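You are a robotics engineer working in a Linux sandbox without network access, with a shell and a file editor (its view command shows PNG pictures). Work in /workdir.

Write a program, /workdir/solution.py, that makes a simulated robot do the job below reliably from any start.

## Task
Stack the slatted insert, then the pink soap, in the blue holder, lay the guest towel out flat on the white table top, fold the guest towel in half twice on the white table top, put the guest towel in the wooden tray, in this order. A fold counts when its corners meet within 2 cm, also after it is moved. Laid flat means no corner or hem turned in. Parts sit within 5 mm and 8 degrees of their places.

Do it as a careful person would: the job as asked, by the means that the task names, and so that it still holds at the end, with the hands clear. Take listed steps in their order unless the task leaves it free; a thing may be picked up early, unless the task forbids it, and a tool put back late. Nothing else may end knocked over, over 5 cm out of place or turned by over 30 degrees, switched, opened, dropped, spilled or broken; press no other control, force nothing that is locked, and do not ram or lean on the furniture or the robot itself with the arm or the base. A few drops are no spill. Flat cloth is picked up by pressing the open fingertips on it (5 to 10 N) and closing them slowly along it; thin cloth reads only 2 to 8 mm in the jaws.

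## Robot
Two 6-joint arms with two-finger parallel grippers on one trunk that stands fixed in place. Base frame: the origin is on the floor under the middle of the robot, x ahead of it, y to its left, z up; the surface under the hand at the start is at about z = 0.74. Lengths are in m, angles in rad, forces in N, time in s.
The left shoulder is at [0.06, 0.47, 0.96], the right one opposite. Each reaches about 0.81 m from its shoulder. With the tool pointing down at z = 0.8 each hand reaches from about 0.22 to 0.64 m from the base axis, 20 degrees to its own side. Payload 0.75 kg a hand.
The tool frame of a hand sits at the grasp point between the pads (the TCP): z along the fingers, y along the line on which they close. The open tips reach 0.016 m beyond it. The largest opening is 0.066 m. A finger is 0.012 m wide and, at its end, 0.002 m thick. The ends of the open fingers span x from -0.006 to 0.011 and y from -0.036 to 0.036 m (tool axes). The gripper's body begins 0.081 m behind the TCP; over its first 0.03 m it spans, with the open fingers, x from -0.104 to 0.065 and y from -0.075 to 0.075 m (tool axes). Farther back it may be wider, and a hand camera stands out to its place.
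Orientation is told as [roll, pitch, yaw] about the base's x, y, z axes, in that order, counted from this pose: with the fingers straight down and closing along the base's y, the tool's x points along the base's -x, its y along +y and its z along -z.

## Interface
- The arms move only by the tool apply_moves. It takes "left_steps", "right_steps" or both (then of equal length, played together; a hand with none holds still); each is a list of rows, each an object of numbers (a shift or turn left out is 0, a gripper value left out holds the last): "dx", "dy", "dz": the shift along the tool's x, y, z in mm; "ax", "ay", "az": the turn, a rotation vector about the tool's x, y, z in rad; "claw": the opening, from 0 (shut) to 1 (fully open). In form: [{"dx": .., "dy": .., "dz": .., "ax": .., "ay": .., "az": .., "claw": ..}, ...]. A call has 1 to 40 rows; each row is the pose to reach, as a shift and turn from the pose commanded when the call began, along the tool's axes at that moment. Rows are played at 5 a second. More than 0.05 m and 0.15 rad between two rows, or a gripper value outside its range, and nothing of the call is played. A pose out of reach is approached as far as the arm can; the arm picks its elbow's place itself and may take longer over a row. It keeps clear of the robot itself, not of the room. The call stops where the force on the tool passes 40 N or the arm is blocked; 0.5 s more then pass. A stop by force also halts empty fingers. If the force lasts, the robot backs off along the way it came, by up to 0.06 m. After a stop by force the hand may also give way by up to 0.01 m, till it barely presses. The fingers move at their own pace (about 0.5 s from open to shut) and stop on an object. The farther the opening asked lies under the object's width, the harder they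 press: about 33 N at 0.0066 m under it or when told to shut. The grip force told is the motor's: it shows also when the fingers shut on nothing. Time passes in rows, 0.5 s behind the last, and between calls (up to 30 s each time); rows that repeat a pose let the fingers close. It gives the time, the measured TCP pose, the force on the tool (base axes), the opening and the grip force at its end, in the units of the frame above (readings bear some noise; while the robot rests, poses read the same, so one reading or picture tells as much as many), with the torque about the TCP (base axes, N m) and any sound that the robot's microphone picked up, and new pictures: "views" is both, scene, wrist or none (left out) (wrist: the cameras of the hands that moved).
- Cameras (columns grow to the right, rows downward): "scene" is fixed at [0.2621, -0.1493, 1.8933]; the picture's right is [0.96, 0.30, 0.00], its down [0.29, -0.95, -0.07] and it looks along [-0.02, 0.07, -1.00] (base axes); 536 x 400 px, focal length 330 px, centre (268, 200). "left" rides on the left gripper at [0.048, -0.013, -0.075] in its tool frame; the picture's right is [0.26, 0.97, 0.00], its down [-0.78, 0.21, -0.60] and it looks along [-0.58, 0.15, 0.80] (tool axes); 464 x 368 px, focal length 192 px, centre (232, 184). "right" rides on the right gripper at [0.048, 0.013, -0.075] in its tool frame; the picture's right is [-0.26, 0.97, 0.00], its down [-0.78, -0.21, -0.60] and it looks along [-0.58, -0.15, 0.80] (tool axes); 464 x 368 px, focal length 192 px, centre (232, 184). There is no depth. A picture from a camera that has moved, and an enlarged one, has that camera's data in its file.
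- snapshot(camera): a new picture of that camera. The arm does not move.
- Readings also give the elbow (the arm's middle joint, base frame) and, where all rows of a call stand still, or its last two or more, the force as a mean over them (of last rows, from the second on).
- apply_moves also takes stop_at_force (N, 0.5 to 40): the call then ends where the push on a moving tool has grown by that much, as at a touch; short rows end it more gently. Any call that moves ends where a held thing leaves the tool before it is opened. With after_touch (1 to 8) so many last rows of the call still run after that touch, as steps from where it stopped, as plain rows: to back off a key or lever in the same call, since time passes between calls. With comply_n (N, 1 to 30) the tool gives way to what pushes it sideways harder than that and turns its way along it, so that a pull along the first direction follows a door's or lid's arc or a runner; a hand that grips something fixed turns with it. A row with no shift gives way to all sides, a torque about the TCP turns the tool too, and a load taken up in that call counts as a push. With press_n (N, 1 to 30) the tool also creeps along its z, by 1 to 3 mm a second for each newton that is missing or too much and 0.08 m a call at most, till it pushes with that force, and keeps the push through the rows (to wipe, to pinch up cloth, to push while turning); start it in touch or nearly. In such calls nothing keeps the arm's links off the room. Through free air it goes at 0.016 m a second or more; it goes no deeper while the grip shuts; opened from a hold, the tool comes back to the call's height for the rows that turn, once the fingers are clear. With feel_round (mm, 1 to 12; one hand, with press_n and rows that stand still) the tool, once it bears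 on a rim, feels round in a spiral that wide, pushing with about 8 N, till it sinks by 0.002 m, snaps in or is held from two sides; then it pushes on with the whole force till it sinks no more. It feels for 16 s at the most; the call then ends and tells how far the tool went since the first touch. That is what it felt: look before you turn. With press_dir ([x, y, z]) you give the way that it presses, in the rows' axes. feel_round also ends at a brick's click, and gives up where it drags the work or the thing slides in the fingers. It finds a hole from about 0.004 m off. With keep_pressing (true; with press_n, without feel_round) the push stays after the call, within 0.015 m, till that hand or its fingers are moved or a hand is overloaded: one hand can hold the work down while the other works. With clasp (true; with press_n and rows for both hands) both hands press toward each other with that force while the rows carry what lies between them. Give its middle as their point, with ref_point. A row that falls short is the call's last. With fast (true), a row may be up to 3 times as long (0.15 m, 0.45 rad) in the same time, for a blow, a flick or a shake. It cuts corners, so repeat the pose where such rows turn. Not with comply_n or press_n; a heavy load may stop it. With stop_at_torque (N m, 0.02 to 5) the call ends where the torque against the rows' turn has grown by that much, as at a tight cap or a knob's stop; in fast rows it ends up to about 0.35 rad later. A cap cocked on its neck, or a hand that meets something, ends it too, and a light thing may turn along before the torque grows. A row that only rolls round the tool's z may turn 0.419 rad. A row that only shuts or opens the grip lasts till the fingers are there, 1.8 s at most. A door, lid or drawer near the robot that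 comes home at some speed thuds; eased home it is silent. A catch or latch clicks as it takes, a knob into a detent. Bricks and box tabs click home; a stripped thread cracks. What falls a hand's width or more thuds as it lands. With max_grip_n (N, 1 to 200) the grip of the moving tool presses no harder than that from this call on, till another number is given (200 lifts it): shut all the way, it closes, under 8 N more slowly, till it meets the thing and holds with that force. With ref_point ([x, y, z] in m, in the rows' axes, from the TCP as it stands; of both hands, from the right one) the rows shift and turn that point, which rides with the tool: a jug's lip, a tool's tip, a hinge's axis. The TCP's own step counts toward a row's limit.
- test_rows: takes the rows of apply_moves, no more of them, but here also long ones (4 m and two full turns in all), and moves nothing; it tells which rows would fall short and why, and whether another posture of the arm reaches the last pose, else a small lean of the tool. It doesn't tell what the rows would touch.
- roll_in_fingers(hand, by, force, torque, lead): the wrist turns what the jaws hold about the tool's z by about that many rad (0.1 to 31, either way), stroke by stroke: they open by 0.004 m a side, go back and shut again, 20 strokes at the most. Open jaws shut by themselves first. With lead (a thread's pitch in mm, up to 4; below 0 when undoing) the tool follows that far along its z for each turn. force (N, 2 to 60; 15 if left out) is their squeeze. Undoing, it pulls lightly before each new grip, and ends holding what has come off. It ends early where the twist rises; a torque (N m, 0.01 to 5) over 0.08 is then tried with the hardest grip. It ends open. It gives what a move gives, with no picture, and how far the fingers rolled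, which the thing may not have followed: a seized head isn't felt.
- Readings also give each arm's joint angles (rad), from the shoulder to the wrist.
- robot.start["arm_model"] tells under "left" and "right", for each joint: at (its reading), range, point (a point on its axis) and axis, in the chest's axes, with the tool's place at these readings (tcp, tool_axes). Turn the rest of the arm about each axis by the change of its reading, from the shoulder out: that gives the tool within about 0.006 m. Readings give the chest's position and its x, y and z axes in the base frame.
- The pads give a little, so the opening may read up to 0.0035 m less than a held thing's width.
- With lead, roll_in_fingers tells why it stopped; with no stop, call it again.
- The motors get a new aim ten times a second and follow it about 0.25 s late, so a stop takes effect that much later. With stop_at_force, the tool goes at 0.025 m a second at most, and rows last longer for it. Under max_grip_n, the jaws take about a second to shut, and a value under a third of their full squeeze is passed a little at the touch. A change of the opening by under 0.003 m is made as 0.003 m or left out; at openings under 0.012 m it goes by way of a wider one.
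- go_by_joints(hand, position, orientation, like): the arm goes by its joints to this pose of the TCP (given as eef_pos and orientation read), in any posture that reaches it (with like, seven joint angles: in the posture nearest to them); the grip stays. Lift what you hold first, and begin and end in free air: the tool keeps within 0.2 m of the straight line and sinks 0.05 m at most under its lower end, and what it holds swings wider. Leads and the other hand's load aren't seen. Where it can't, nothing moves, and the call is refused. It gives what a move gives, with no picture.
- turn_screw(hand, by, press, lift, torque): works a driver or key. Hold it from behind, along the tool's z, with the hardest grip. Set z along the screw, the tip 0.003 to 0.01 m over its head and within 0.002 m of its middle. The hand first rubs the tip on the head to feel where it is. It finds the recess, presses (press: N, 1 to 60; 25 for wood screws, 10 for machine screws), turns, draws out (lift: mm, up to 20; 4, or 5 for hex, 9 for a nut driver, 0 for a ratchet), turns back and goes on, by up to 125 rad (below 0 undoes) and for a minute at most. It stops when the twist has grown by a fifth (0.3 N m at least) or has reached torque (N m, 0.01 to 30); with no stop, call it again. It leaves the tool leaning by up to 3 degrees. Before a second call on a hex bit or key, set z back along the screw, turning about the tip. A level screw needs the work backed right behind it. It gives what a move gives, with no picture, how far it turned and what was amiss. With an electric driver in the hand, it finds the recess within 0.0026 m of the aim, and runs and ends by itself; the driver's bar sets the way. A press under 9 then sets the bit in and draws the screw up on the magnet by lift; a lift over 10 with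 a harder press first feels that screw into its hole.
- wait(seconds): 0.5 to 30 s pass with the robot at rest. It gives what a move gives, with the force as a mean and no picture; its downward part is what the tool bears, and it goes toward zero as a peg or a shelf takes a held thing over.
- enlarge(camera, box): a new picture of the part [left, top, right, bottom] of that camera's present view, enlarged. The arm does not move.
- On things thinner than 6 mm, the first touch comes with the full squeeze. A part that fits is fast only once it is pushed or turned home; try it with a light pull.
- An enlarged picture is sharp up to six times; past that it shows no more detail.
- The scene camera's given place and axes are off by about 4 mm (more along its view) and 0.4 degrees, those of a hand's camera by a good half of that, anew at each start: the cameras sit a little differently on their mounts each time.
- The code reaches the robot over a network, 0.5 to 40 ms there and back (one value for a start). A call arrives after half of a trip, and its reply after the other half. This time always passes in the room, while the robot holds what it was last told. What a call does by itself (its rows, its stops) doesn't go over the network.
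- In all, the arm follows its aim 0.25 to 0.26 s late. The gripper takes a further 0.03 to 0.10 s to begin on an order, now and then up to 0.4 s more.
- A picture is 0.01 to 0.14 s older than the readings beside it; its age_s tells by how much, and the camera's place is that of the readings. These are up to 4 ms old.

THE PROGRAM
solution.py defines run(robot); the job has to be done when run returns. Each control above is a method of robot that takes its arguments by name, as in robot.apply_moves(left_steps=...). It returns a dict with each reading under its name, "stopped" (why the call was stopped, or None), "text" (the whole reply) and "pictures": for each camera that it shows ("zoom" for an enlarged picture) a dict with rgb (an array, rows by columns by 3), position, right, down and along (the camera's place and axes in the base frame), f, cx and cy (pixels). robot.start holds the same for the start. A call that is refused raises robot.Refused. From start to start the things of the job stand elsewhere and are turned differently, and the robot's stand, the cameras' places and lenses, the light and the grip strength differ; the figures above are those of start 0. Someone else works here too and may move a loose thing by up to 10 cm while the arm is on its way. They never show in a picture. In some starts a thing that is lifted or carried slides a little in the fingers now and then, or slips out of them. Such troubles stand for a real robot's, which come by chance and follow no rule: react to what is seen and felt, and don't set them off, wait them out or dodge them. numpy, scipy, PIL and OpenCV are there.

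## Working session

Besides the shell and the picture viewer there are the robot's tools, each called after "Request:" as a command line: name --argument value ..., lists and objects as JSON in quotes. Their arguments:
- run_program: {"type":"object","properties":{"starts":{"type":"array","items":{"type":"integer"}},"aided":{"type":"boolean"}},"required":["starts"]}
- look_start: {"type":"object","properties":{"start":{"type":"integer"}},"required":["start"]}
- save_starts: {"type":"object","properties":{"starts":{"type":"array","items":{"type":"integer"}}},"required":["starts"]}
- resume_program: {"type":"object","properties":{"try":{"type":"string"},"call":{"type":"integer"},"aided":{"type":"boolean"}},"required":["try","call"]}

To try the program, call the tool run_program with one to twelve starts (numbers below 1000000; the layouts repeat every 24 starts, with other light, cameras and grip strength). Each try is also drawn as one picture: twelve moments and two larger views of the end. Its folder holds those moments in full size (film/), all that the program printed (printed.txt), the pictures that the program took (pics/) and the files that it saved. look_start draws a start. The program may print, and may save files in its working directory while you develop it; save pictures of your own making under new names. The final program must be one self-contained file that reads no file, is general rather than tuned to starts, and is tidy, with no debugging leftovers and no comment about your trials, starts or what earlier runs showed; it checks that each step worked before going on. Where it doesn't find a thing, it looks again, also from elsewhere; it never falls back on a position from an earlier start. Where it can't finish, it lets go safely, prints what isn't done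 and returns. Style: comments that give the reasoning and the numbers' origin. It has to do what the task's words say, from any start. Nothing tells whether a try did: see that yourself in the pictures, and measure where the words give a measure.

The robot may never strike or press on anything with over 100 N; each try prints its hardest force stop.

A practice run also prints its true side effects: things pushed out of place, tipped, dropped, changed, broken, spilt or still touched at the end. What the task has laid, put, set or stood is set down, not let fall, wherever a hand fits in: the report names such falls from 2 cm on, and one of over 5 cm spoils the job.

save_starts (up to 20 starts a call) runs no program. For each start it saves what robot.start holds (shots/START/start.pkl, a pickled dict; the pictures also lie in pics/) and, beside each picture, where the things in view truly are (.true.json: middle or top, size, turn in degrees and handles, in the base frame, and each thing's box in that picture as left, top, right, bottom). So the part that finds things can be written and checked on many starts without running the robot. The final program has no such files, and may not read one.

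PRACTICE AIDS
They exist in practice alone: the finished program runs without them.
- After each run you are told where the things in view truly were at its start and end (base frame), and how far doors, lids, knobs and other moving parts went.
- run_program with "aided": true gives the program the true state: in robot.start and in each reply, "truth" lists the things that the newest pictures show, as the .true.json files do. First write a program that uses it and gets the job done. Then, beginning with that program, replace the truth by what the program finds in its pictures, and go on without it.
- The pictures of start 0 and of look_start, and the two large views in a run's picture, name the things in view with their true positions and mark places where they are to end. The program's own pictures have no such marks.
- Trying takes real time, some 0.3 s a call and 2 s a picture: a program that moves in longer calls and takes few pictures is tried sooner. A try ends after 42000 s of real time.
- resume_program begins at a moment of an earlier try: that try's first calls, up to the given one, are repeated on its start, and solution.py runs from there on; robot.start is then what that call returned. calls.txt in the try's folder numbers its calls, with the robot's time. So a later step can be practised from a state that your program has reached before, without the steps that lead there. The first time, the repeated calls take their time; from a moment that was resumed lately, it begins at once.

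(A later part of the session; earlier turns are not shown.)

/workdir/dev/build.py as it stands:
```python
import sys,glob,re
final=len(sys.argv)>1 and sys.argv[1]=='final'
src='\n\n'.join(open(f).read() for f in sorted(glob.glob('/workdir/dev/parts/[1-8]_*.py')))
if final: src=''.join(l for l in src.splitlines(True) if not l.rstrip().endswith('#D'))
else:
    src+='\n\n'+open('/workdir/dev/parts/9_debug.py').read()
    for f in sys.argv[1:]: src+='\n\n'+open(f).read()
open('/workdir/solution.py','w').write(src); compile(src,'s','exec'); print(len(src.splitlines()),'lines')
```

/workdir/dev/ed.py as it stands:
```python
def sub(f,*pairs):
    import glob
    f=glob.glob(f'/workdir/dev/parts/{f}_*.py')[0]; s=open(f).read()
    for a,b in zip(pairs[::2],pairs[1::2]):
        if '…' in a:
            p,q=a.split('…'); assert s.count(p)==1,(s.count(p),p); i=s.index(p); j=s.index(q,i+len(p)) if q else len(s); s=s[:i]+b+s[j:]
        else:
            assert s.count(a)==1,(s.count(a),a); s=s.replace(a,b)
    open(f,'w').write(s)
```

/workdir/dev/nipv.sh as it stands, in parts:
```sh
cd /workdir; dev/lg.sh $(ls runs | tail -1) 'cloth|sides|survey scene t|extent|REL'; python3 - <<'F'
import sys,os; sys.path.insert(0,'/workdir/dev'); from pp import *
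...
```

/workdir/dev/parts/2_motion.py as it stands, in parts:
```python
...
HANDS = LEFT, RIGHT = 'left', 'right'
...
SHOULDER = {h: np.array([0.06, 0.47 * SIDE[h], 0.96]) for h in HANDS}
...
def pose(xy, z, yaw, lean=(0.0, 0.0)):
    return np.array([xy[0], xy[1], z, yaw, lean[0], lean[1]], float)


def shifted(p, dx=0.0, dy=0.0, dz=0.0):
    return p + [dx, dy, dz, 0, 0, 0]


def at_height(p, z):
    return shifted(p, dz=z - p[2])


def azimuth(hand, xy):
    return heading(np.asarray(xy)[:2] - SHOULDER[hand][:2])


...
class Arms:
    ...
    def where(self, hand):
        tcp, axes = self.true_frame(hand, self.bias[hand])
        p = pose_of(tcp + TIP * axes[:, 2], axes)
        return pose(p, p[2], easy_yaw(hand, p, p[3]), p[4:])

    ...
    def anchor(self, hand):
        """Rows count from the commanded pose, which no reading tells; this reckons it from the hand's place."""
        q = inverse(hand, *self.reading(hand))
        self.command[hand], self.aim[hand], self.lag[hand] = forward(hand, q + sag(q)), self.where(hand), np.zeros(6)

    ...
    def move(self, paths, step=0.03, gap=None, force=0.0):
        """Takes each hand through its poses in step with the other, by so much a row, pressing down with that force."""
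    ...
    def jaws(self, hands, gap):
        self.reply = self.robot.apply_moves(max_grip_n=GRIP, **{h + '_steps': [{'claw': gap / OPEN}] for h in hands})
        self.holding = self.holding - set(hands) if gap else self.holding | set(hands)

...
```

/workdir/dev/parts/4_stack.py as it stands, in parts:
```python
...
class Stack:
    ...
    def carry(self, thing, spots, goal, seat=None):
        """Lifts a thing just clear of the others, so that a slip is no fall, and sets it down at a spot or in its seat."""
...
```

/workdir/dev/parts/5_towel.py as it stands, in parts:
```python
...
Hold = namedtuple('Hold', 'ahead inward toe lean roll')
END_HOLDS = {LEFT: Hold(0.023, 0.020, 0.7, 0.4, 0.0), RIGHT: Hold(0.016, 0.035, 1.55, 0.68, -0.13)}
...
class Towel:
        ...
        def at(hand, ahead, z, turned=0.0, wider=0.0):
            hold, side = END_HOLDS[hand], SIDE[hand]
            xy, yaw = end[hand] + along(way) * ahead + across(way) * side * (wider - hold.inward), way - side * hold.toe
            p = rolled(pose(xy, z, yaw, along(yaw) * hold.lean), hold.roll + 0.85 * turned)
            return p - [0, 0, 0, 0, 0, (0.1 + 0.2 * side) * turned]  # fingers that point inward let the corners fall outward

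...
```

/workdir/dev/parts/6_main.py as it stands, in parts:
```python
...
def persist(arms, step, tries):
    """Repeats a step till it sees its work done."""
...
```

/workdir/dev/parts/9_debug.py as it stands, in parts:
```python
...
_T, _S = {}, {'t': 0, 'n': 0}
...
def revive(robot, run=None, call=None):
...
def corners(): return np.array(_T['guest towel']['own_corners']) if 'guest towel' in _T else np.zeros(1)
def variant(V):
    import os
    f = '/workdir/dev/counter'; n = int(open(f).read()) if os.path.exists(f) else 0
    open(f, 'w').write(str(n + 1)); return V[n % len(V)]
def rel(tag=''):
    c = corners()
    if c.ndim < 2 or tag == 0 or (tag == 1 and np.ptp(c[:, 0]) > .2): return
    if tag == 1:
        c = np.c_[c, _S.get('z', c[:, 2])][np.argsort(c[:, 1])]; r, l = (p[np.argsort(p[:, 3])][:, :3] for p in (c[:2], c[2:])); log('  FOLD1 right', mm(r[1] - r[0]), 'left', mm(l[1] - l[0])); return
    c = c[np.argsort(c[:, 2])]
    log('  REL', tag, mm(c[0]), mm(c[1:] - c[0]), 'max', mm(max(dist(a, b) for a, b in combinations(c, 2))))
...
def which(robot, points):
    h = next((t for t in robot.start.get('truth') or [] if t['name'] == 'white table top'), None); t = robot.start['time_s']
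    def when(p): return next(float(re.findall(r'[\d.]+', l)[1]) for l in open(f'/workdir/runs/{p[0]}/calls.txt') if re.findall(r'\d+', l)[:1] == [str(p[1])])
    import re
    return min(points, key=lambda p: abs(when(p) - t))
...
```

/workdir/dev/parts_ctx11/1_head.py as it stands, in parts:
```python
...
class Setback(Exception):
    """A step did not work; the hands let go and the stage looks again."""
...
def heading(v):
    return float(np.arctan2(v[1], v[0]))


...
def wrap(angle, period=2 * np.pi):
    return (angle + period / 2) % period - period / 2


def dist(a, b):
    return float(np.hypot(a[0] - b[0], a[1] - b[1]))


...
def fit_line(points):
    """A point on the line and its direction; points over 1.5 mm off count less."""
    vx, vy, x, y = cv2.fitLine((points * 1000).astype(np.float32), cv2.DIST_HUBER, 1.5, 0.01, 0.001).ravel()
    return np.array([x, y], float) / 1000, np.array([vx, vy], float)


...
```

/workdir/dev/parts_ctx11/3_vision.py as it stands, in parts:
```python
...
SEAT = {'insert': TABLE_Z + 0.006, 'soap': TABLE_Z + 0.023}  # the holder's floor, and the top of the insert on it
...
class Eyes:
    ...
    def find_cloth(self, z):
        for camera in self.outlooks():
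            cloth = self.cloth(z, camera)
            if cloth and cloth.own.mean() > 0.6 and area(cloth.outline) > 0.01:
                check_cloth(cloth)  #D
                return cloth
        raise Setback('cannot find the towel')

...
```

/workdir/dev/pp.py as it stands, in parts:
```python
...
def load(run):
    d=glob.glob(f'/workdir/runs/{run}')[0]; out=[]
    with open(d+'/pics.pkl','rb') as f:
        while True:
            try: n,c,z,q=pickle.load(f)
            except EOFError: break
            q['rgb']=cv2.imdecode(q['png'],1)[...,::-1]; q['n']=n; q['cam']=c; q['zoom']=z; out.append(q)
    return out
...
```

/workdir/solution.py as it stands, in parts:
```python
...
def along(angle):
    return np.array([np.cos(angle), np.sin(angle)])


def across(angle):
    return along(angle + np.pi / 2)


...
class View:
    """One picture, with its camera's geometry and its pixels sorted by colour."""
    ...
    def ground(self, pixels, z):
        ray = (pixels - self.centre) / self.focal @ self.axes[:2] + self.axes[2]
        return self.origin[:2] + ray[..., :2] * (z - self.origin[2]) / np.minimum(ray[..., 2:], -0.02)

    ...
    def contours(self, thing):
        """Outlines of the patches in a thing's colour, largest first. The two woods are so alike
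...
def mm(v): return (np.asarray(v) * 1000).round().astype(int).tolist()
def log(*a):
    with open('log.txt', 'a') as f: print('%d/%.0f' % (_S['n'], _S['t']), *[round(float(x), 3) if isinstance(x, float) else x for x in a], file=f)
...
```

Request:
run_program --starts '[50,52,56,58,63,70]' --aided true

```text
start 50: the program ran to its end; ended at 1498 s after 973 calls; force stops 0; side effects: none; picture: runs/268_start50/film.png
truly, at the start (base frame, m): soap holder middle [0.513, -0.071, 0.748], turned -22.0 degrees; slatted insert middle [0.435, 0.377, 0.748], turned 62.0 degrees; guest soap middle [0.695, 0.188, 0.753], turned 84.0 degrees; guest towel middle [0.274, 0.198, 0.761], its own corners [[0.251, 0.295, 0.743], [0.238, 0.162, 0.743], [0.233, 0.136, 0.788], [0.341, 0.312, 0.743]], 26% lying open; white table top top [0.52, -0.12, 0.74], turned -90.0 degrees; towel tray top [0.482, -0.442, 0.746], turned -84.0 degrees; wooden tray middle [0.482, -0.442, 0.751], turned -84.0 degrees
truly, at the end (base frame, m): soap holder middle [0.528, -0.058, 0.748], turned -23.0 degrees; slatted insert middle [0.528, -0.058, 0.754], turned 157.0 degrees; guest soap middle [0.528, -0.057, 0.776], turned 157.0 degrees; guest towel middle [0.391, -0.002, 0.744], its own corners [[0.542, -0.174, 0.743], [0.533, 0.176, 0.743], [0.256, 0.196, 0.747], [0.266, -0.203, 0.743]], 93% lying open; white table top top [0.52, -0.12, 0.74], turned -90.0 degrees; towel tray top [0.482, -0.442, 0.746], turned -84.0 degrees
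t1340 insert [1, 17] z0.754 soap [1, 0] z0.776
Setback: cannot find the holder
Setback: cannot find the holder
Setback: cannot find the holder
t1495 insert [0, 0] z0.754 soap [1, 0] z0.776
Not done: the towel laid out, folded twice and in the tray; the holder back where it stood

start 52: the program ran to its end; ended at 1431 s after 978 calls; force stops 0; side effects: none; picture: runs/268_start52/film.png
truly, at the start (base frame, m): soap holder middle [0.519, 0.141, 0.748], turned -73.0 degrees; slatted insert middle [0.708, 0.279, 0.748], turned 140.0 degrees; guest soap middle [0.55, 0.005, 0.753], turned -128.0 degrees; guest towel middle [0.363, 0.311, 0.759], its own corners [[0.376, 0.399, 0.743], [0.316, 0.287, 0.743], [0.306, 0.182, 0.758], [0.45, 0.414, 0.743]], 29% lying open; white table top top [0.57, -0.07, 0.74], turned -90.0 degrees; towel tray top [0.48, -0.438, 0.746], turned -86.0 degrees
truly, at the end (base frame, m): soap holder middle [0.534, 0.143, 0.748], turned -64.0 degrees; slatted insert middle [0.532, 0.144, 0.754], turned 116.0 degrees; guest soap middle [0.535, 0.144, 0.776], turned -63.0 degrees; guest towel middle [0.425, -0.024, 0.752], its own corners [[0.498, 0.047, 0.76], [0.522, 0.044, 0.743], [0.522, 0.045, 0.752], [0.529, 0.035, 0.757]], 26% lying open; white table top top [0.57, -0.07, 0.74], turned -90.0 degrees; towel tray top [0.48, -0.438, 0.746], turned -86.0 degrees
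Setback: the holder is not where it was
Setback: the jaws did not close on the holder
Setback: the jaws did not close on the holder
Setback: the jaws did not close on the holder
t1403 insert [3, 0] z0.754 soap [1, 17] z0.776
t1428 insert [2, 0] z0.754 soap [1, 17] z0.776
Not done: the towel laid out, folded twice and in the tray

start 56: the program ran to its end; ended at 630 s after 434 calls; force stops 0; side effects: none; picture: runs/268_start56/film.png
truly, at the start (base frame, m): soap holder middle [0.545, 0.161, 0.748], turned -109.0 degrees; slatted insert middle [0.562, 0.308, 0.748], turned -36.0 degrees; guest soap middle [0.656, -0.129, 0.753], turned 147.0 degrees; guest towel middle [0.327, 0.184, 0.76], its own corners [[0.331, 0.287, 0.743], [0.28, 0.162, 0.743], [0.264, 0.058, 0.757], [0.417, 0.287, 0.743]], 29% lying open; white table top top [0.57, -0.17, 0.74], turned -90.0 degrees; towel tray top [0.561, -0.392, 0.746], turned -102.0 degrees
truly, at the end (base frame, m): soap holder middle [0.578, 0.365, 0.748], turned -130.0 degrees; slatted insert middle [0.578, 0.367, 0.754], turned 50.0 degrees; guest soap middle [0.578, 0.365, 0.776], turned -129.0 degrees; guest towel middle [0.369, 0.233, 0.753], its own corners [[0.395, 0.462, 0.743], [0.463, 0.089, 0.743], [0.345, 0.084, 0.743], [0.288, 0.211, 0.766]], 40% lying open; white table top top [0.57, -0.17, 0.74], turned -90.0 degrees; towel tray top [0.561, -0.392, 0.746], turned -102.0 degrees
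hand): the arm was blocked (upper arm on something outside); the commanded pose is now the measured one
Setback: the move stopped: stopped in row 4 (left hand): the arm was blocked; the commanded pose is now the measured one
Setback: the move stopped: stopped in row 3 (left hand): the arm was blocked (upper arm on something outside); the commanded pose is now the measured one
Setback: the move stopped: stopped in row 4 (left hand): the arm was blocked (upper arm on something outside); the commanded pose is now the measured one
Setback: the move stopped: stopped in row 4 (left hand): the arm was blocked; the commanded pose is now the measured one
Setback: the move stopped: stopped in row 15 (left hand): the arm was blocked (upper arm on something outside); the commanded pose is now the measured one
Setback: the move stopped: stopped in row 4 (left hand): the arm was blocked (upper arm on something outside); the commanded pose is now the measured one
Setback: the move stopped: stopped in row 4 (left hand): the arm was blocked (upper arm on something outside); the commanded pose is now the measured one
Setback: the move stopped: stopped in row 4 (left hand): the arm was blocked (upper arm on something outside); the commanded pose is now the measured one
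Setback: the move stopped: stopped in row 4 (left hand): the arm was blocked (upper arm on something outside); the commanded pose is now the measured one
Setback: the move stopped: stopped in row 4 (left hand): the arm was blocked (upper arm on something outside); the commanded pose is now the measured one
Setback: the move stopped: stopped in row 14 (left hand): the arm was blocked; the commanded pose is now the measured one
t618 insert [2, 0] z0.754 soap [0, 17] z0.776
Setback: the move stopped: stopped in row 4 (left hand): the arm was blocked (upper arm on something outside); the commanded pose is now the measured one
Setback: the move stopped: stopped in row 4 (left hand): the arm was blocked (upper arm on something outside); the commanded pose is now the measured one
Setback: the move stopped: stopped in row 4 (left hand): the arm was blocked (upper arm on something outside); the commanded pose is now the measured one
Setback: the move stopped: stopped in row 4 (left hand): the arm was blocked (upper arm on something outside); the commanded pose is now the measured one
t627 insert [2, 0] z0.754 soap [0, 17] z0.776
Not done: the towel laid out, folded twice and in the tray; the holder back where it stood

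start 58: the program ran to its end; ended at 1607 s after 990 calls; force stops 0; side effects: none; picture: runs/268_start58/film.png
truly, at the start (base frame, m): soap holder middle [0.489, 0.285, 0.748], turned -95.0 degrees; slatted insert middle [0.632, 0.187, 0.748], turned -7.0 degrees; guest soap middle [0.435, -0.005, 0.753], turned 109.0 degrees; guest towel middle [0.307, 0.351, 0.761], its own corners [[0.324, 0.444, 0.743], [0.26, 0.33, 0.743], [0.316, 0.203, 0.743], [0.397, 0.438, 0.743]], 28% lying open; white table top top [0.52, -0.02, 0.74], turned -90.0 degrees; towel tray top [0.397, -0.25, 0.746], turned -64.0 degrees; wooden tray middle [0.397, -0.25, 0.751], turned -64.0 degrees
truly, at the end (base frame, m): soap holder middle [0.507, 0.282, 0.748], turned -108.0 degrees; slatted insert middle [0.508, 0.282, 0.754], turned 73.0 degrees; guest soap middle [0.51, 0.282, 0.776], turned 73.0 degrees; guest towel middle [0.387, 0.124, 0.746], its own corners [[0.456, -0.07, 0.743], [0.434, 0.329, 0.744], [0.437, 0.317, 0.76], [0.473, -0.064, 0.758]], 51% lying open; white table top top [0.52, -0.02, 0.74], turned -90.0 degrees; towel tray top [0.399, -0.251, 0.746], turned -64.0 degrees; wooden tray middle [0.399, -0.251, 0.751], turned -64.0 degrees
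Setback: the move stopped: stopped in row 1 (left hand): the held thing left the tool; the commanded pose is now the measured one
Setback: the jaws did not close on the insert
Setback: the move stopped: stopped in row 3 (left hand): the held thing left the tool; the commanded pose is now the measured one
Setback: the move stopped: stopped in row 1 (right hand): the held thing left the tool; the commanded pose is now the measured one
Setback: the move stopped: stopped in row 2 (right hand): the held thing left the tool; the commanded pose is now the measured one
Setback: row 1 steps farther than a row can; nothing moved
Setback: row 1 steps farther than a row can; nothing moved
Setback: row 1 steps farther than a row can; nothing moved
t1570 insert [1, 35] z0.754 soap [2, 17] z0.776
t1605 insert [1, 17] z0.754 soap [3, 17] z0.776
Not done: the towel laid out, folded twice and in the tray

start 63: the program ran to its end; ended at 1586 s after 946 calls; force stops 0; side effects: none; picture: runs/268_start63/film.png
truly, at the start (base frame, m): soap holder middle [0.584, 0.303, 0.748], turned 10.0 degrees; slatted insert middle [0.502, 0.54, 0.748], turned -108.0 degrees; guest soap middle [0.566, 0.062, 0.753], turned 141.0 degrees; guest towel middle [0.364, 0.311, 0.761], its own corners [[0.356, 0.411, 0.743], [0.321, 0.282, 0.743], [0.313, 0.253, 0.793], [0.448, 0.41, 0.743]], 26% lying open; white table top top [0.57, 0.03, 0.74], turned -90.0 degrees; towel tray top [0.497, -0.204, 0.746], turned -78.0 degrees; wooden tray middle [0.497, -0.204, 0.751], turned -78.0 degrees
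truly, at the end (base frame, m): soap holder middle [0.581, 0.313, 0.748], turned 10.0 degrees; slatted insert middle [0.582, 0.313, 0.754], turned -169.0 degrees; guest soap middle [0.582, 0.313, 0.776], turned -169.0 degrees; guest towel middle [0.478, 0.054, 0.746], its own corners [[0.288, 0.138, 0.743], [0.68, 0.088, 0.745], [0.678, 0.09, 0.755], [0.299, 0.142, 0.751]], 51% lying open; white table top top [0.57, 0.03, 0.74], turned -90.0 degrees; towel tray top [0.497, -0.204, 0.746], turned -78.0 degrees
Setback: the move stopped: stopped in row 3 (right hand): the held thing left the tool; the commanded pose is now the measured one
Setback: the move stopped: stopped in row 20 (right hand): the held thing left the tool; the commanded pose is now the measured one
Setback: the move stopped: stopped in row 32 (left hand): the held thing left the tool; the commanded pose is now the measured one
Setback: the pinch did not take the cloth
t1551 insert [0, 17] z0.754 soap [0, 17] z0.776
t1584 insert [1, 17] z0.754 soap [1, 17] z0.776
Not done: the towel laid out, folded twice and in the tray

start 70: the program ran to its end; ended at 704 s after 521 calls; force stops 0; side effects: none; picture: runs/268_start70/film.png
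truly, at the start (base frame, m): soap holder middle [0.525, -0.018, 0.748], turned -122.0 degrees; slatted insert middle [0.634, 0.111, 0.748], turned 118.0 degrees; guest soap middle [0.457, 0.245, 0.753], turned 13.0 degrees; guest towel middle [0.282, 0.266, 0.76], its own corners [[0.296, 0.36, 0.743], [0.237, 0.243, 0.743], [0.2, 0.165, 0.762], [0.379, 0.363, 0.743]], 29% lying open; white table top top [0.52, -0.02, 0.74], turned -90.0 degrees; towel tray top [0.478, -0.364, 0.746], turned -113.0 degrees; wooden tray middle [0.478, -0.364, 0.751], turned -113.0 degrees
truly, at the end (base frame, m): soap holder middle [0.516, -0.015, 0.748], turned -130.0 degrees; slatted insert middle [0.516, -0.018, 0.754], turned 50.0 degrees; guest soap middle [0.515, -0.017, 0.776], turned 50.0 degrees; guest towel middle [0.476, -0.371, 0.758], its own corners [[0.593, -0.353, 0.758], [0.59, -0.349, 0.765], [0.582, -0.35, 0.771], [0.587, -0.351, 0.749]], 26% lying open; white table top top [0.52, -0.02, 0.74], turned -90.0 degrees; towel tray top [0.478, -0.364, 0.746], turned -113.0 degrees
t672 insert [4, 0] z0.754 soap [4, 0] z0.776
t702 insert [3, 0] z0.754 soap [2, 0] z0.776
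Done.
```

```bash
cd /workdir; python3 dev/sm.py $(ls runs | tail -1 | cut -c1-3)
```

```text
* 268s50 967/1490 sh ch ci ss cs .D .D ..243:F1(14,4)(3,-6) .g56/48z797 .283:Q84 REDO D .D .D .D .D ..447:F1(10,4)(10,-9) .g64/84z793 .488:Q63 M? REDO .D .D .D .D .D .D ...716:F1(12,5)(-1,-8) .g52/92z778 .756:Q79 REDO D .D .D .push 905:!cannot find holder 936:!cannot find holder 967:!cannot find holder | t1495 insert [0,0] z0.754 soap [1,0] z0.776 Not done: the towel laid out,folded twice and in the tray; the holder back where it stood
* 268s52 975/1428 ch si ci 65:!holder is not where it was ci ch 116:!jaws did not close on holder ch 136:!jaws did not close on holder ch 154:!jaws did not close on holder ci ci ss cs .D .D ..377:F1(0,-2)(9,-13) .g73/88z791 .417:Q32 M? REDO .D .D .D ..552:F1(-3,-4)(3,-13) .g73/88z791 .590:Q27 M4=27 REDO .D .D ..700:F1(1,-6)(-4,-5) .g73/70z783 .738:Q29 M? REDO .D .D .D .D .D ..909:F1(2,1)(1,-9) .g80/84z800 .947:Q33 M? REDO push | t1428 insert [2,0] z0.754 soap [1,17] z0.776 Not done: the towel laid out,folded twice and in the tray
* 268s56 432/627 ci ch ci ss cs .D 164:!row 14 (left hand): arm was blocked (upper a 166:!row 4 (left hand): arm was blocked (upper ar 168:!row 4 (left hand): arm was blocked (upper ar 170:!row 4 (left hand): arm was blocked; commande .D ...278:F1(14,8)(-2,-4) .g55/100z780 .318:Q22 M? REDO .D 355:!row 14 (left hand): arm was blocked; command 357:!row 4 (left hand): arm was blocked (upper ar 359:!row 4 (left hand): arm was blocked (upper ar 361:!row 4 (left hand): arm was blocked; commande 363:!row 3 (left hand): arm was blocked (upper ar 365:!row 4 (left hand): arm was blocked (upper ar 367:!row 4 (left hand): arm was blocked; commande .D 390:!row 15 (left hand): arm was blocked (upper a 392:!row 4 (left hand): arm was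 blocked (upper ar 394:!row 4 (left hand): arm was blocked (upper ar 396:!row 4 (left hand): arm was blocked (upper ar 398:!row 4 (left hand): arm was blocked (upper ar 400:!row 4 (left hand): arm was blocked (upper ar 403:anch .D 423:!row 14 (left hand): arm was blocked; command 425:!row 4 (left hand): arm was blocked (upper ar 427:!row 4 (left hand): arm was blocked (upper ar 429:!row 4 (left hand): arm was blocked (upper ar 431:!row 4 (left hand): arm was blocked (upper ar | t627 insert [2,0] z0.754 soap [0,17] z0.776 Not done: the towel laid out,folded twice and in the tray; the holder back where it stood
* 268s58 985/1605 ch si ci ci ci 116:!row 1 (left hand): held thing left tool; com ci 129:!jaws did not close on insert ci ss cs cs .D 289:anch ...337:F1(8,5)(0,1) .g48/54z747 368:reach .375:Q166 REDO 388:!row 3 (left hand): held thing left tool; com .D .D ...510:F1(6,9)(8,-7) .g61/61z777 .548:Q44 REDO D .613:!row 1 (right hand): held thing left tool; co ..646:F1(1,3)(8,-14) .g54/102z789 .685:Q17 .702:Q17 715:reach M4=16 738:!row 2 (right hand): held thing left tool; co .747:Q35 REDO 751:reach 752:reach 756:reach 756:!row 1 steps farther than a row can; nothing  .773:reach 773:!row 1 steps farther than a row can; nothing  .791:reach 791:!row 1 steps farther than a row can; nothing  795:anch ..D .D .D ..push | t1605 insert [1,17] z0.754 soap [3,17] z0.776 Not done: the towel laid out,folded twice and in the tray
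* 268s63 944/1584 ch ci ss cs .D .D .D .D .D .D .D .D .475:!row 3 (right hand): held thing left tool; co .496:!row 20 (right hand): held thing left tool; c 502:anch .515:!row 32 (left hand): held thing left tool; co .D .D ...642:F1(10,4)(16,-12) 652:reach 655:anch 656:anch .g53/89z783 .682:Q19 .698:Q20 M? REDO .725:!pinch did not take cloth .D .D .D .D ...901:F1(1,1)(8,-12) 911:reach 914:anch 915:anch .928:reach 931:anch 932:anch push | t1584 insert [1,17] z0.754 soap [1,17] z0.776 Not done: the towel laid out,folded twice and in the tray
* 268s70 519/702 sh ch si ci cs cs cs cs cs cs cs .D .D ...400:F1(6,-1)(16,-18) .g70/85z782 .439:Q11 M4=11 n10.4 n9.6 .489:Q11 M4=11 push | t702 insert [3,0] z0.754 soap [2,0] z0.776 Done.
```

```bash
cd /workdir; python3 dev/pp.py 5 0.52 268s50:283z,488z,756z 268s52:417z,590z,738z 268s56:318z 268s58:375z,548z 268s63:682z
```

```text
(no output)
```

View /workdir/m1.png

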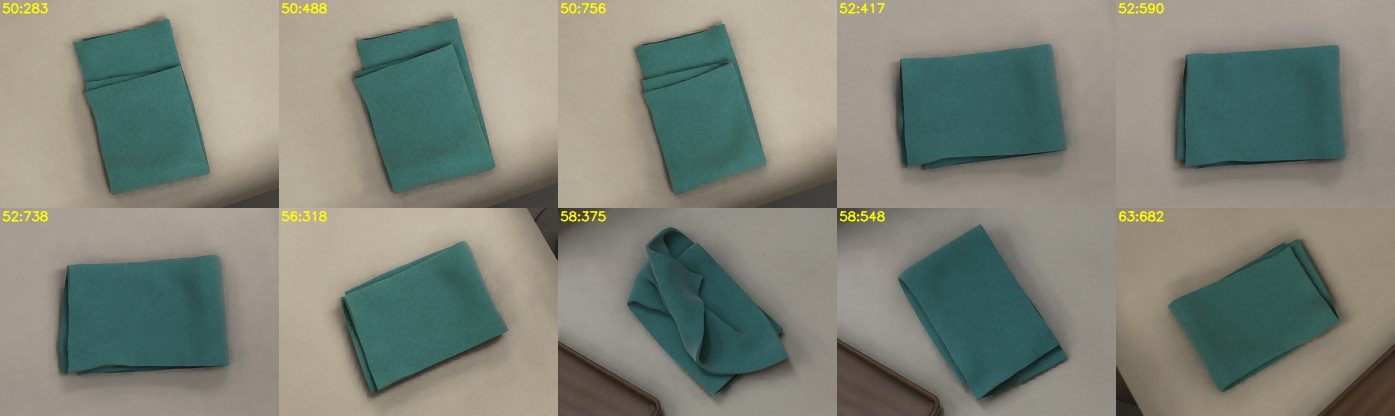

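```bash
cd /workdir; for s in 50 52 56 58 63 70; do grep -B1 -A6 '  end \[' runs/268_start$s/log.txt | grep -E 'cloth|  end' | sed -E 's/, /,/g; s/\],\[/ /g; s/^([0-9]+)\/[0-9]+ cloth.*TRUE [0-9.]+/\1/; s/^[0-9/]+ +end/ end/' | paste - - - | sed "s/^/$s: /"; done
```

```text
50: 275 [[222,71,929 518,62,743 515,76,751 227,72,931]]	 end [391,78] -0.044 [56,44]	283 [[401,88,762 482,65,743 479,79,751 415,83,758]]
50: 480 [[219,71,929 506,52,746 505,61,753 224,74,933]]	 end [389,67] -0.079 [60,84]	488 [[405,81,763 460,50,746 459,59,753 415,76,752]]
50: 748 [[225,75,932 507,65,744 510,52,744 225,75,908]]	 end [389,67] -0.043 [48,92]	756 [[414,70,758 467,64,744 470,52,744 394,75,764]]
52: 409 [[224,48,915 525,63,744 528,64,751 233,45,920]]	 end [519,70] -0.01 [73,80]	417 [[548,58,756 526,64,743 528,65,751 556,53,745]]
52: 582 [[527,62,747 235,52,921 226,60,907 522,67,744]]	 end [517,71] -0.004 [73,88]	590 [[538,60,747 558,50,752 548,59,763 535,65,743]]
52: 730 [[520,53,745 227,55,902 232,54,917 525,53,751]]	 end [517,60] -0.033 [73,70]	738 [[528,52,743 545,47,763 556,45,744 533,52,748]]
52: 939 [[235,47,917 520,43,743 520,45,753 240,34,924]]	 end [512,50] 0.024 [80,84]	947 [[498,47,760 522,44,743 522,45,752 529,35,757]]
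56: 310 [[220,83,934 506,78,743 510,63,745 219,78,910]]	 end [507,72] -0.078 [55,100]	318 [[523,82,752 507,78,745 511,63,743 513,83,767]]
58: 367 [[511,96,746 169,66,846 214,79,929 505,103,747]]	 end [515,110] 0.159 [45,54]	375 [[512,96,746 381,52,759 544,82,771 506,104,747]]
58: 540 [[214,85,925 495,75,746 502,67,743 215,75,901]]	 end [508,82] -0.018 [61,61]	548 [[543,80,743 499,75,746 506,67,743 524,80,753]]
58: 677 [[209,77,912 506,83,745 505,84,753 221,72,922]]	 end [515,90] -0.008 [58,80]	685 [[521,86,766 511,82,745 509,84,751 526,87,754]]
63: 674 [[229,117,910 504,94,743 502,104,743 223,127,920]]	 end [495,111] 0.038 [50,89]	682 [[499,94,768 502,95,743 500,107,744 517,100,755]]
70: 431 [[507,81,753 221,64,910 215,65,912 504,73,743]]	 end [506,74] 0.022 [70,85]	439 [[511,80,752 505,84,761 502,73,764 507,73,743]]
```

```bash
cd /workdir; cat dev/off.py | head -30; cat > dev/t32.py <<'E'
import sys,re; sys.path.insert(0,'/workdir'); sys.path.insert(0,'/workdir/dev')
from solution import *
from pp import load
for s in (50,52,56,58,63,70):
    r=f'268_start{s}'; P=load(r); white=View(next(q for q in P if q['cam']=='scene')).white
    for l in open(f'/workdir/runs/{r}/log.txt'):
        if '  end [' not in l: continue
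        n=int(l.split('/')[0]); v=[float(x) for x in re.findall(r'-?[\d.]+',l.split('end')[1])]; corner=np.array(v[:2])/1000; way=v[2]
        q=next(q for q in P if q['n']>n and q['zoom'] and q['cam']=='scene'); V=View(q,white)
        o=max((V.ground(c,.752) for c in V.contours('towel')),key=area)
        c=np.array(next(t for t in q['truth'] if t['name']=='guest towel')['own_corners'])
        c0=np.array(next(t for t in next(q for q in P if q['n']==n)['truth'] if t['name']=='guest towel')['own_corners']); far=c0[:,0]>.4
        u,w=(o-corner)@along(way),(o-corner)@across(way)
        print(s,n,'fold',mm([u[abs(w+k)<.008].min() for k in (.03,.11)]),'tip',mm([u[abs(w+k)<.008].max() for k in (.03,.11)]),'land',mm(np.sort((c[~far]-c[far].mean(0))[:,:2]@along(way))),'slid',mm((c-c0)[far].mean(0)[0]))
E
python3 dev/t32.py; python3 dev/pp.py 3 0.7 268s50:274,275 268s63:674
```

```text
import sys,re,pickle; sys.path[:0]=['/workdir/dev','/workdir']; from pp import *; from solution import *
def state(r,call):
    with open(glob.glob(f'/workdir/runs/{r}')[0]+'/state.pkl','rb') as f:
        while True:
            n,a,o=pickle.load(f)
            if n==call: return a,o
def wview(r,n,P):
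    "wrist view in map coordinates, and the hand's pose"
    a,o=state(r,n); q=P[n]; h=q['cam']; v=View(q,o[0]['white'].get(h))
    m=np.array([[.26,.97,0],[-.78,.21,-.6],[-.58,.15,.8]])*([[1,1,1]]*3 if h==LEFT else [[-1,1,1],[1,-1,1],[1,-1,1]]); u,_,vt=np.linalg.svd(m); m=u@vt
    axes=v.axes.T@m; tcp=v.origin-axes@[.048,-.013*SIDE[h],-.075]
    A=Arms.__new__(Arms); A.bias=a['bias']; A.reading=lambda h:(tcp,axes)
    return v.carried((tcp,axes),A.true_frame(h,A.bias[h])),A.where(h)
def sview(r,n,P):
    k=max(m for m in P if m<=n and not P[m]['zoom']); return View(P[n],state(r,k)[1][0]['white']['scene'])
def calls(r,word): return [int(l.split('/')[0]) for l in open(glob.glob(f'/workdir/runs/{r}')[0]+'/log.txt') if word in l]
50 275 fold [-143, -149] tip [85, 80] land [-80, -66] slid -36
50 480 fold [-146, -148] tip [67, 64] land [-56, -46] slid -46
50 748 fold [-149, -146] tip [76, 71] land [-75, -55] slid -40
52 409 fold [-184, -183] tip [29, 23] land [21, 29] slid 1
52 582 fold [-176, -184] tip [34, 17] land [12, 22] slid 12
52 730 fold [-181, -184] tip [33, 21] land [15, 26] slid 8
52 939 fold [-200, -196] tip [10, 2] land [-24, 7] slid 2
56 310 fold [-185, -186] tip [15, 8] land [3, 13] slid 1
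58 367 fold [-228, -200] tip [31, 1] land [-134, 32] slid 1
58 540 fold [-181, -181] tip [42, 31] land [21, 40] slid 4
58 677 fold [-183, -187] tip [16, 12] land [11, 16] slid 5
63 674 fold [-185, -187] tip [19, 12] land [-2, 16] slid -2
70 431 fold [-191, -192] tip [5, 4] land [-7, -4] slid 4
```

View /workdir/m1.png

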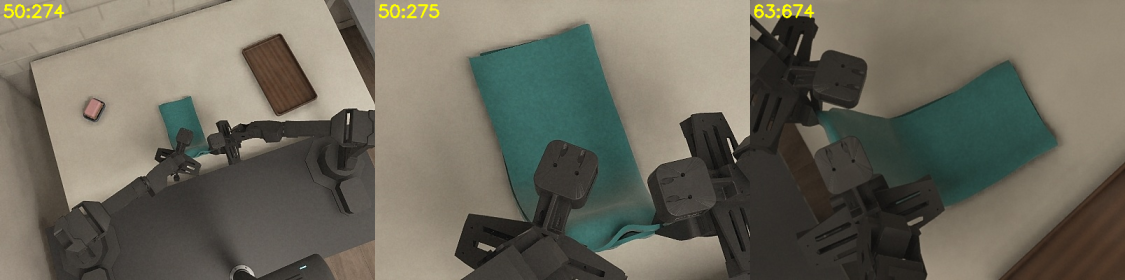

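```bash
cd /workdir; awk -F/ '$1>=150 && $1<=172 || $1>=345 && $1<=357|| $1>=386 && $1<=390' runs/268_start56/log.txt | grep -E '!! l|pinch|span|peak' | sed -E 's/, /,/g; s/stopped in (row [0-9]+).*measured one/\1/; s/  +/ /g' | cut -c1-170; python3 - <<'E'
import cv2,glob
f=sorted(glob.glob('/workdir/runs/268_start56/film/*')); print(len(f),f[-3:])
cv2.imwrite('/workdir/m1.png',cv2.resize(cv2.imread('/workdir/runs/268_start56/film.png'),None,fx=.6,fy=.6,interpolation=cv2.INTER_AREA))
E
```

```text
154/203 pinch ('l',[294,39,740,1442,0,0],[-1,3,-3],5.7)
160/221 span (410,[345,33],1689)
164/228 !! left row 14 [] [ 0.06 0.25 0.97 -1.2 0. 0. ] [ 0.173 0.318 0.968 -1.286 -0.004 0.008]
165/229 !! left row 4 [] [ 0.06 0.25 0.97 -1.2 0. 0. ] [ 0.171 0.317 0.967 -1.223 -0.004 0.013]
166/230 !! left row 4 [] [ 0.06 0.25 0.97 -1.2 0. 0. ] [ 0.168 0.316 0.967 -1.171 -0.008 0.019]
167/232 !! left row 4 [] [ 0.06 0.25 0.97 -1.2 0. 0. ] [ 0.165 0.315 0.966 -1.108 -0.014 0.025]
168/233 !! left row 4 [] [ 0.06 0.25 0.97 -1.2 0. 0. ] [ 0.161 0.313 0.965 -1.072 -0.02 0.031]
169/234 !! left row 4 [] [ 0.06 0.25 0.97 -1.2 0. 0. ] [ 0.156 0.309 0.965 -1.042 -0.021 0.028]
170/235 !! left row 4 [] [ 0.06 0.25 0.97 -1.2 0. 0. ] [ 0.149 0.302 0.965 -1.012 -0.025 0.035]
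171/236 !! left row 4 [] [ 0.06 0.25 0.97 -1.2 0. 0. ] [ 0.139 0.294 0.965 -1.014 -0.021 0.03 ]
345/488 pinch ('l',[511,65,740,-2060,-117,-221],[2,3,0],6.8)
351/504 span (403,[264,57],1645)
355/511 !! left row 14 [] [ 0.06 0.25 0.97 -1.2 0. 0. ] [ 0.182 0.323 0.968 -1.312 -0.005 0.008]
356/513 !! left row 4 [] [ 0.06 0.25 0.97 -1.2 0. 0. ] [ 0.18 0.322 0.967 -1.237 -0.013 0.013]
357/514 !! left row 4 [] [ 0.06 0.25 0.97 -1.2 0. 0. ] [ 0.176 0.321 0.967 -1.158 -0.019 0.019]
386/557 span (377,[343,66],1212)
390/564 !! left row 15 [] [ 0.06 0.25 0.97 -1.2 0. 0. ] [ 0.178 0.321 0.968 -1.257 -0.006 0.01 ]
12 ['/workdir/runs/268_start56/film/09_477s.png', '/workdir/runs/268_start56/film/10_557s.png', '/workdir/runs/268_start56/film/11_630s.png']
```

View /workdir/m1.png

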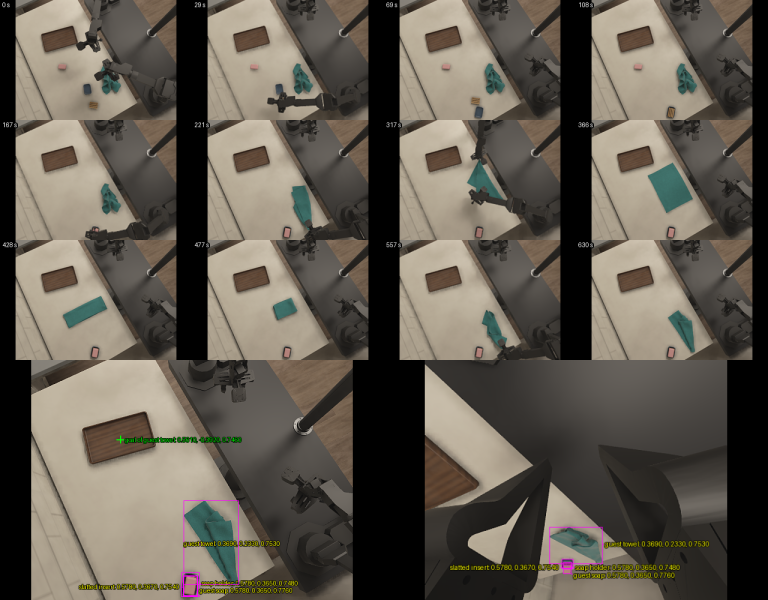

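```bash
cd /workdir; for s in 63 58; do grep -E '!! .* None|reanchor' runs/268_start$s/log.txt | sed -E 's/, /,/g; s/  +/ /g; s/\(row [0-9]+: the arm//' | cut -c1-220; done; awk -F/ '$1>=100 && $1<=270' runs/268_start70/log.txt | grep -E 'survey|held|down|WEDG' | sed -E 's/, /,/g; s/survey scene//; s/  +/ /g' | cut -c1-140 | tail -22
```

```text
502/858 reanchor right [-1,-5,2,-1,-5,-16]
652/1113 !! right None ['row 33 (row 33: joint 2 at its end (1 is at the shoulder); short by 0.004 m and 0.035 rad)'] [0.611 0.037 0.749 1.4 0.497 0.627] [0.596 0.046 0.754 1.327 0.529 0.663]
655/1121 reanchor left [-7,-25,-4,47,-19,5]
656/1122 reanchor right [-5,-1,2,7,10,5]
911/1527 !! right None ['row 31 (row 31: joint 2 at its end (1 is at the shoulder); short by 0.005 m and 0.035 rad)'] [0.611 0.037 0.751 1.4 0.497 0.627] [0.588 0.049 0.757 1.224 0.525 0.658]
914/1535 reanchor left [-23,-78,-1,148,-37,-13]
915/1536 reanchor right [-2,-1,5,14,8,19]
928/1550 !! right None ['row 3 (row 3: joint 2 at its end (1 is at the shoulder); short by 0.006 m and 0.035 rad)'] [0.611 0.037 0.756 1.4 0.497 0.627] [0.593 0.048 0.756 1.29 0.534 0.656]
931/1558 reanchor left [-13,-48,-3,77,-26,0]
932/1558 reanchor right [-5,-1,2,6,12,1]
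289/417 reanchor right [0,0,-4,-2,-1,-22]
368/536 !! right None ['row 16 (row 16: joint 2 at its end (1 is at the shoulder); short by 0.021 m and 0.105 rad)'] [ 0.491 0.006 0.785 1.442 -0.691 0.844] [ 0.476 0.005 0.798 1.461 -0.519 0.988]
715/1091 !! left None ["row 2  would meet the robot's body; short by 0.007 m and 0.035 rad)"] [ 0.239 0.308 0.749 -0.321 0.142 -0.047] [ 0.254 0.339 0.748 -0.458 0.158 -0.077]
751/1139 !! right None ["row 5  would meet the robot's body; short by 0.005 m and 0.0 rad)"] [ 0.259 -0.453 0.747 -1.93 0. 0. ] [ 0.257 -0.452 0.753 -1.934 0.005 -0.001]
752/1140 !! right None ["row 1  would meet the robot's body; short by 0.004 m and 0.0 rad)"] [ 0.257 -0.452 0.752 -1.934 0.005 -0.001] [ 0.257 -0.452 0.753 -1.934 0.005 -0.001]
756/1152 !! right None ['row 30 (row 30: joint 5 at its end (1 is at the shoulder); short by 0.009 m and 0.052 rad)'] [0.36 0.16 0.79 1.2 0. 0. ] [ 0.264 -0.455 1.208 0.946 -0.021 -0.003]
773/1182 !! right None ['row 16 (row 16: joint 5 at its end (1 is at the shoulder); short by 0.007 m and 0.017 rad)'] [0.36 0.16 0.79 1.2 0. 0. ] [ 0.337 -0.518 1.214 1.255 -0.004 -0.002]
791/1224 !! right None ['row 37 (row 37: joint 5 at its end (1 is at the shoulder); short by 0.01 m and 0.07 rad)'] [0.36 0.16 0.79 1.2 0. 0. ] [ 0.396 -0.473 1.203 0.833 0.003 -0.001]
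795/1237 reanchor right [0,4,-3,-3,0,2]
113/143 held [1,-2,4] 1.12
118/147 down [3,1,7,0,14,-5] 0.045 [-1.9,1.3,8.1]
124/157 h [579,318,657] 0.71 e[1,-7,11] i [578,315,653] 0.47 e[2,-7,7] s [573,317,586] 0.86 e[2,-7,10]
139/173 held [4,0,0] 1.1
142/176 down [-1,-1,0,3,-1,-3] 0.044 [0.4,0.8,3.8]
148/185 h [579,318,659] 0.71 e[1,-7,13] i [577,315,653] 0.81 e[1,-7,8] s [576,314,662] 0.86 e[2,-7,16]
161/201 held [3,-1,1] 1.09
166/205 down [-1,0,0,2,-3,-1] 0.044 [-0.6,0.8,4.4]
172/214 h [579,318,659] 0.70 e[1,-7,13] i [578,314,654] 0.59 e[1,-8,8] s [576,315,663] 0.84 e[1,-7,18]
187/232 held [4,-1,4] 1.11
191/236 down [-1,0,0,0,-4,-2] 0.044 [-2.2,0.4,3.3]
197/245 h [579,318,659] 0.70 e[1,-7,13] i [578,315,664] 0.81 e[1,-7,18] s [576,314,656] 0.85 e[1,-7,10]
212/262 held [4,-1,-3] 1.09
216/266 down [-2,0,0,1,-3,-2] 0.044 [-3.4,0.9,5.7]
222/275 h [579,318,658] 0.71 e[1,-7,12] i [578,314,662] 0.55 e[1,-8,16] s [576,315,653] 0.84 e[2,-7,7]
236/291 held [3,-1,-1] 1.12
241/295 down [-2,0,0,6,-5,-4] 0.044 [-1.4,-0.3,4.0]
247/304 h [579,318,660] 0.70 e[1,-7,14] i [578,314,659] 0.57 e[1,-8,13] s [576,315,662] 0.85 e[1,-7,16]
260/320 held [3,-1,4] 1.08
264/323 down [0,0,0,0,2,-1] 0.044 [0.2,-0.4,4.0]
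270/332 h [579,318,659] 0.70 e[1,-7,13] i [578,314,661] 0.81 e[1,-7,15] s [578,315,657] 0.82 e[2,-7,11]
```

```bash
cd /workdir; awk -F/ '$1<=165' runs/268_start52/log.txt | grep -E 'survey scene h|gap|carry|SETB|down|held' | sed -E 's/, /,/g; s/survey scene//; s/ s \[.*//; s/  +/ /g' | cut -c1-120; python3 dev/pp.py 3 0.6 268s52:100-112w,125-132w
```

```text
11/6 h [511,148,-1259] 0.93 e[-8,7,15] i [701,288,-686] 1.03 e[-7,9,12]
11/6 carry holder [0.511 0.148 1.882] [ 0.58 0.32 -1.079]
22/22 gap 0.005 z 11 [-0.1,-0.8,14.9]
27/31 down [0,1,0,-4,1,0] 0.005 [-0.6,0.2,2.4]
35/39 h [583,325,-1083] 0.94 e[-9,9,-1] i [701,288,-686] 1.04 e[-7,9,13]
50/64 h [583,325,-1082] 0.94 e[-9,9,0] i [528,173,-320] 1.02 e[-8,7,11]
50/64 carry insert [ 0.528 0.173 -0.32 ] [ 0.583 0.325 -1.082]
61/80 gap 0.049 z 8 [-4.2,3.6,2.0]
65/83 SETBACK the holder is not where it was
82/97 h [532,325,-1052] 0.71 e[-9,10,13] i [518,276,-1105] 1.03 e[-7,8,-23]
82/97 carry insert [0.518 0.276 2.037] [ 0.48 0.24 -1.105]
93/112 gap 0.049 z 19 [3.9,0.4,28.7]
99/119 down [-1,0,-1,5,1,-2] 0.049 [-1.0,-0.5,3.4]
107/127 h [531,322,-1091] 0.94 e[-9,9,9] i [479,238,-1068] 1.02 e[-9,7,14]
107/127 carry holder [0.531 0.322 2.051] [ 0.58 0.32 -1.079]
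116/144 gap 0.014 z 10 [-1.8,-0.6,18.3]
116/144 SETBACK the jaws did not close on the holder
125/152 h [544,327,-1089] 0.94 e[-9,9,11] i [479,238,-1067] 1.02 e[-9,7,15]
125/152 carry holder [0.544 0.327 2.053] [ 0.58 0.32 -1.079]
136/170 gap 0.013 z 11 [-2.1,-0.2,14.8]
136/170 SETBACK the jaws did not close on the holder
145/179 h [549,328,-1082] 0.94 e[-9,10,0] i [479,238,-1067] 1.02 e[-9,7,15]
145/179 carry holder [0.549 0.328 2.059] [ 0.58 0.32 -1.079]
154/196 gap 0.009 z 11 [-4.8,0.1,13.3]
154/196 SETBACK the jaws did not close on the holder
163/204 h [564,332,-1088] 0.94 e[-9,9,12] i [479,238,-1068] 1.02 e[-9,7,14]
163/204 carry insert [0.479 0.238 2.073] [ 0.564 0.332 -1.088]
```

```bash
cd /workdir/dev; cat > e.py <<'E'
from ed import sub
sub(2,'''            stop = self.reply['stopped']…    def move''','''            stop, short = self.reply['stopped'], any('out of reach' in key for key in self.reply)
            for h, f in frames.items():
                self.command[h] = goal = f[i:i + 40][-1]
                if stop or short:  # either one ends the call for both hands
                    log('  !!', h, stop, [v for k, v in self.reply.items() if 'out of reach' in k], self.aim[h], self.where(h))  #D
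                    self.anchor(h)
                    stop = stop or (np.linalg.norm(goal[0] - self.command[h][0]) > 0.025 and 'out of reach')
            if stop:
                raise Setback(f'the move stopped: {stop}')

''',
'''place=(0.06, 0.25)):
        """Lifts the hands clear and takes them over the robot's own platform, where they hide nothing.
''','''place=(0.07, 0.23)):
        """Lifts the hands clear and takes them over the robot's own platform, where they hide nothing. They
        go round the shoulder 0.3 m out, as any nearer the elbow swings out backwards, where a wall may be.
''',
'''        paths = {h: [at_height(self.aim[h], max(self.aim[h][2], 0.87)), at_height((self.aim…        if paths:''','''        paths = {}
        for h, p in goals.items():
            if dist(self.aim[h], p) > 0.001:
                half = at_height((self.aim[h] + p) / 2, p[2])
                half = shifted(half, *along(azimuth(h, half)) * max(0.3 - dist(half, SHOULDER[h]), 0))
                paths[h] = [at_height(self.aim[h], max(self.aim[h][2], 0.87)), half, p]
''')
sub(3,"((0.06, 0.25), (0.27, 0.47))","((0.07, 0.23), (0.32, 0.47))")
sub(4,'''        arms.jaws([LEFT], 0.0)
        width, taken_at''','''        if arms.where(LEFT)[2] > grasp[2] + 0.0015:  # fingertips that press on something would stick to it
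            arms.move({LEFT: at_height(grasp, arms.where(LEFT)[2])})
        arms.jaws([LEFT], 0.0)
        width, taken_at''',
'''            self.carry(part, spots, np.r_[holder[:2] + np.clip(under[:2] - holder[:2], -0.003, 0.003) / 2, holder[2]], SEAT[part])''',
'''            aim = holder[:2] + np.clip(under[:2] - holder[:2], -0.003, 0.003) / 2
            if offset < 0.006:  # a near miss tends to repeat itself
                aim += (aim - spots[part][:2]) / 2
            self.carry(part, spots, np.r_[aim, holder[2]], SEAT[part])''',"play=0.0035","play=0.003")
sub(5,"[pose(p, 1.25, 1.2), pose([0.34, 0.0], 1.25, 1.2)","[pose((p[:2] + [0.42, -0.2]) / 2, 1.1, (p[3] + 1.2) / 2), pose([0.34, 0.0], 1.25, 1.2)",
"        back = max(spot[0] + 0.12 * np.cos(spot[2]) - 0.62, 0)  # as far ahead as the right hand gets\n","""        span = 0.12 - 0.8 * goal[1]  # the wider the straighter, but this is as far ahead as the right hand gets
        back = max(spot[0] + span * np.cos(spot[2]) - goal[0] - span, 0)
""","(0.12 + 0.006 * done)","(span + 0.006 * done)",
'''        outline = drawn.outline[drawn.outline[:, 0] > drawn.outline[:, 0].max() - 0.15]…    def fold_across''','''        outline = drawn.outline[drawn.own & (drawn.outline[:, 0] > drawn.outline[:, 0].max() - 0.15)]
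        if len(outline) < 120 or not 0.46 < outline[:, 0].max() < 0.57:
            raise Setback('the strip has not come along')
        crease = outline[(outline[:, 1] < outline[:, 1].min() + 0.03) & (outline[:, 0] < outline[:, 0].max() - 0.02)]
        way = wrap(heading(fit_line(crease)[1]), np.pi) if len(crease) > 20 else 0.0
        u, v = outline @ along(way), outline @ across(way)
        u, v = u[u > u.max() - 0.04], v[u > u.max() - 0.04]
        return along(way) * np.median(u[np.argsort(abs(v - v.max() + 0.04))[:25]]) + across(way) * v.max(), way

''',
"[at(h, -0.21, 0.895, 0.5), at(h, -0.13, 0.85, 0.85), at(h, -0.025 - END_HOLDS[h].ahead - deeper, 0.785, 1.0)]","[at(h, *stage) for stage in FLIP] + [at(h, -SHORT - END_HOLDS[h].ahead - deeper, ZREL, 1.0)]",
"\n\n\ndef tips","\nFLIP, SHORT, ZREL = [(-0.25, 0.87, 0.3), (-0.20, 0.855, 0.55), (-0.13, 0.835, 0.85)], 0.025, 0.785\n\n\ndef tips")
E
python3 e.py; cd ..; cat > dev/x22.py <<'E'
PTS = [('268_start52', 392), ('268_start50', 258), ('268_start58', 524), ('268_start58', 351), ('252_start66', 345), ('245_start51', 428), ('236_start1', 223)]
def run(robot):
    arms, eyes, towel, stack = revive(robot, *which(robot, PTS)); towel.attempts = towel.misses = 0
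    if not hasattr(towel, 'lane'): towel.lane, towel.facing = 0, -1.57
    v = variant(VS); log('VAR', v); END_HOLDS.update({h: Hold(*p) for h, p in v.items() if h in HANDS}); globals().update(v)
    f = towel.far_end
    def g(z): r = f(z); _S['c0'] = corners(); return r
    towel.far_end = g
    for k in range(2):
        if towel.folds == 1: persist(arms, towel.step, 1)
    c = eyes.find_cloth(.755); rel(2); far = _S['c0'][:, 0] > .4; c = corners(); log('land', mm((c[~far] - c[far].mean(0))), 'slid', mm((c - _S['c0'])[far].mean(0)[0]))
VS = [{}]
E
python3 dev/build.py dev/x22.py; for s in 52 50 58; do grep 'size 1' runs/268_start$s/log.txt | cut -d/ -f1 | tr '\n' ' '; echo; done
```

```text
1541 lines
377 392 552 566 700 715 909 923 
243 259 447 463 716 732 
337 352 510 525 646 662 
```

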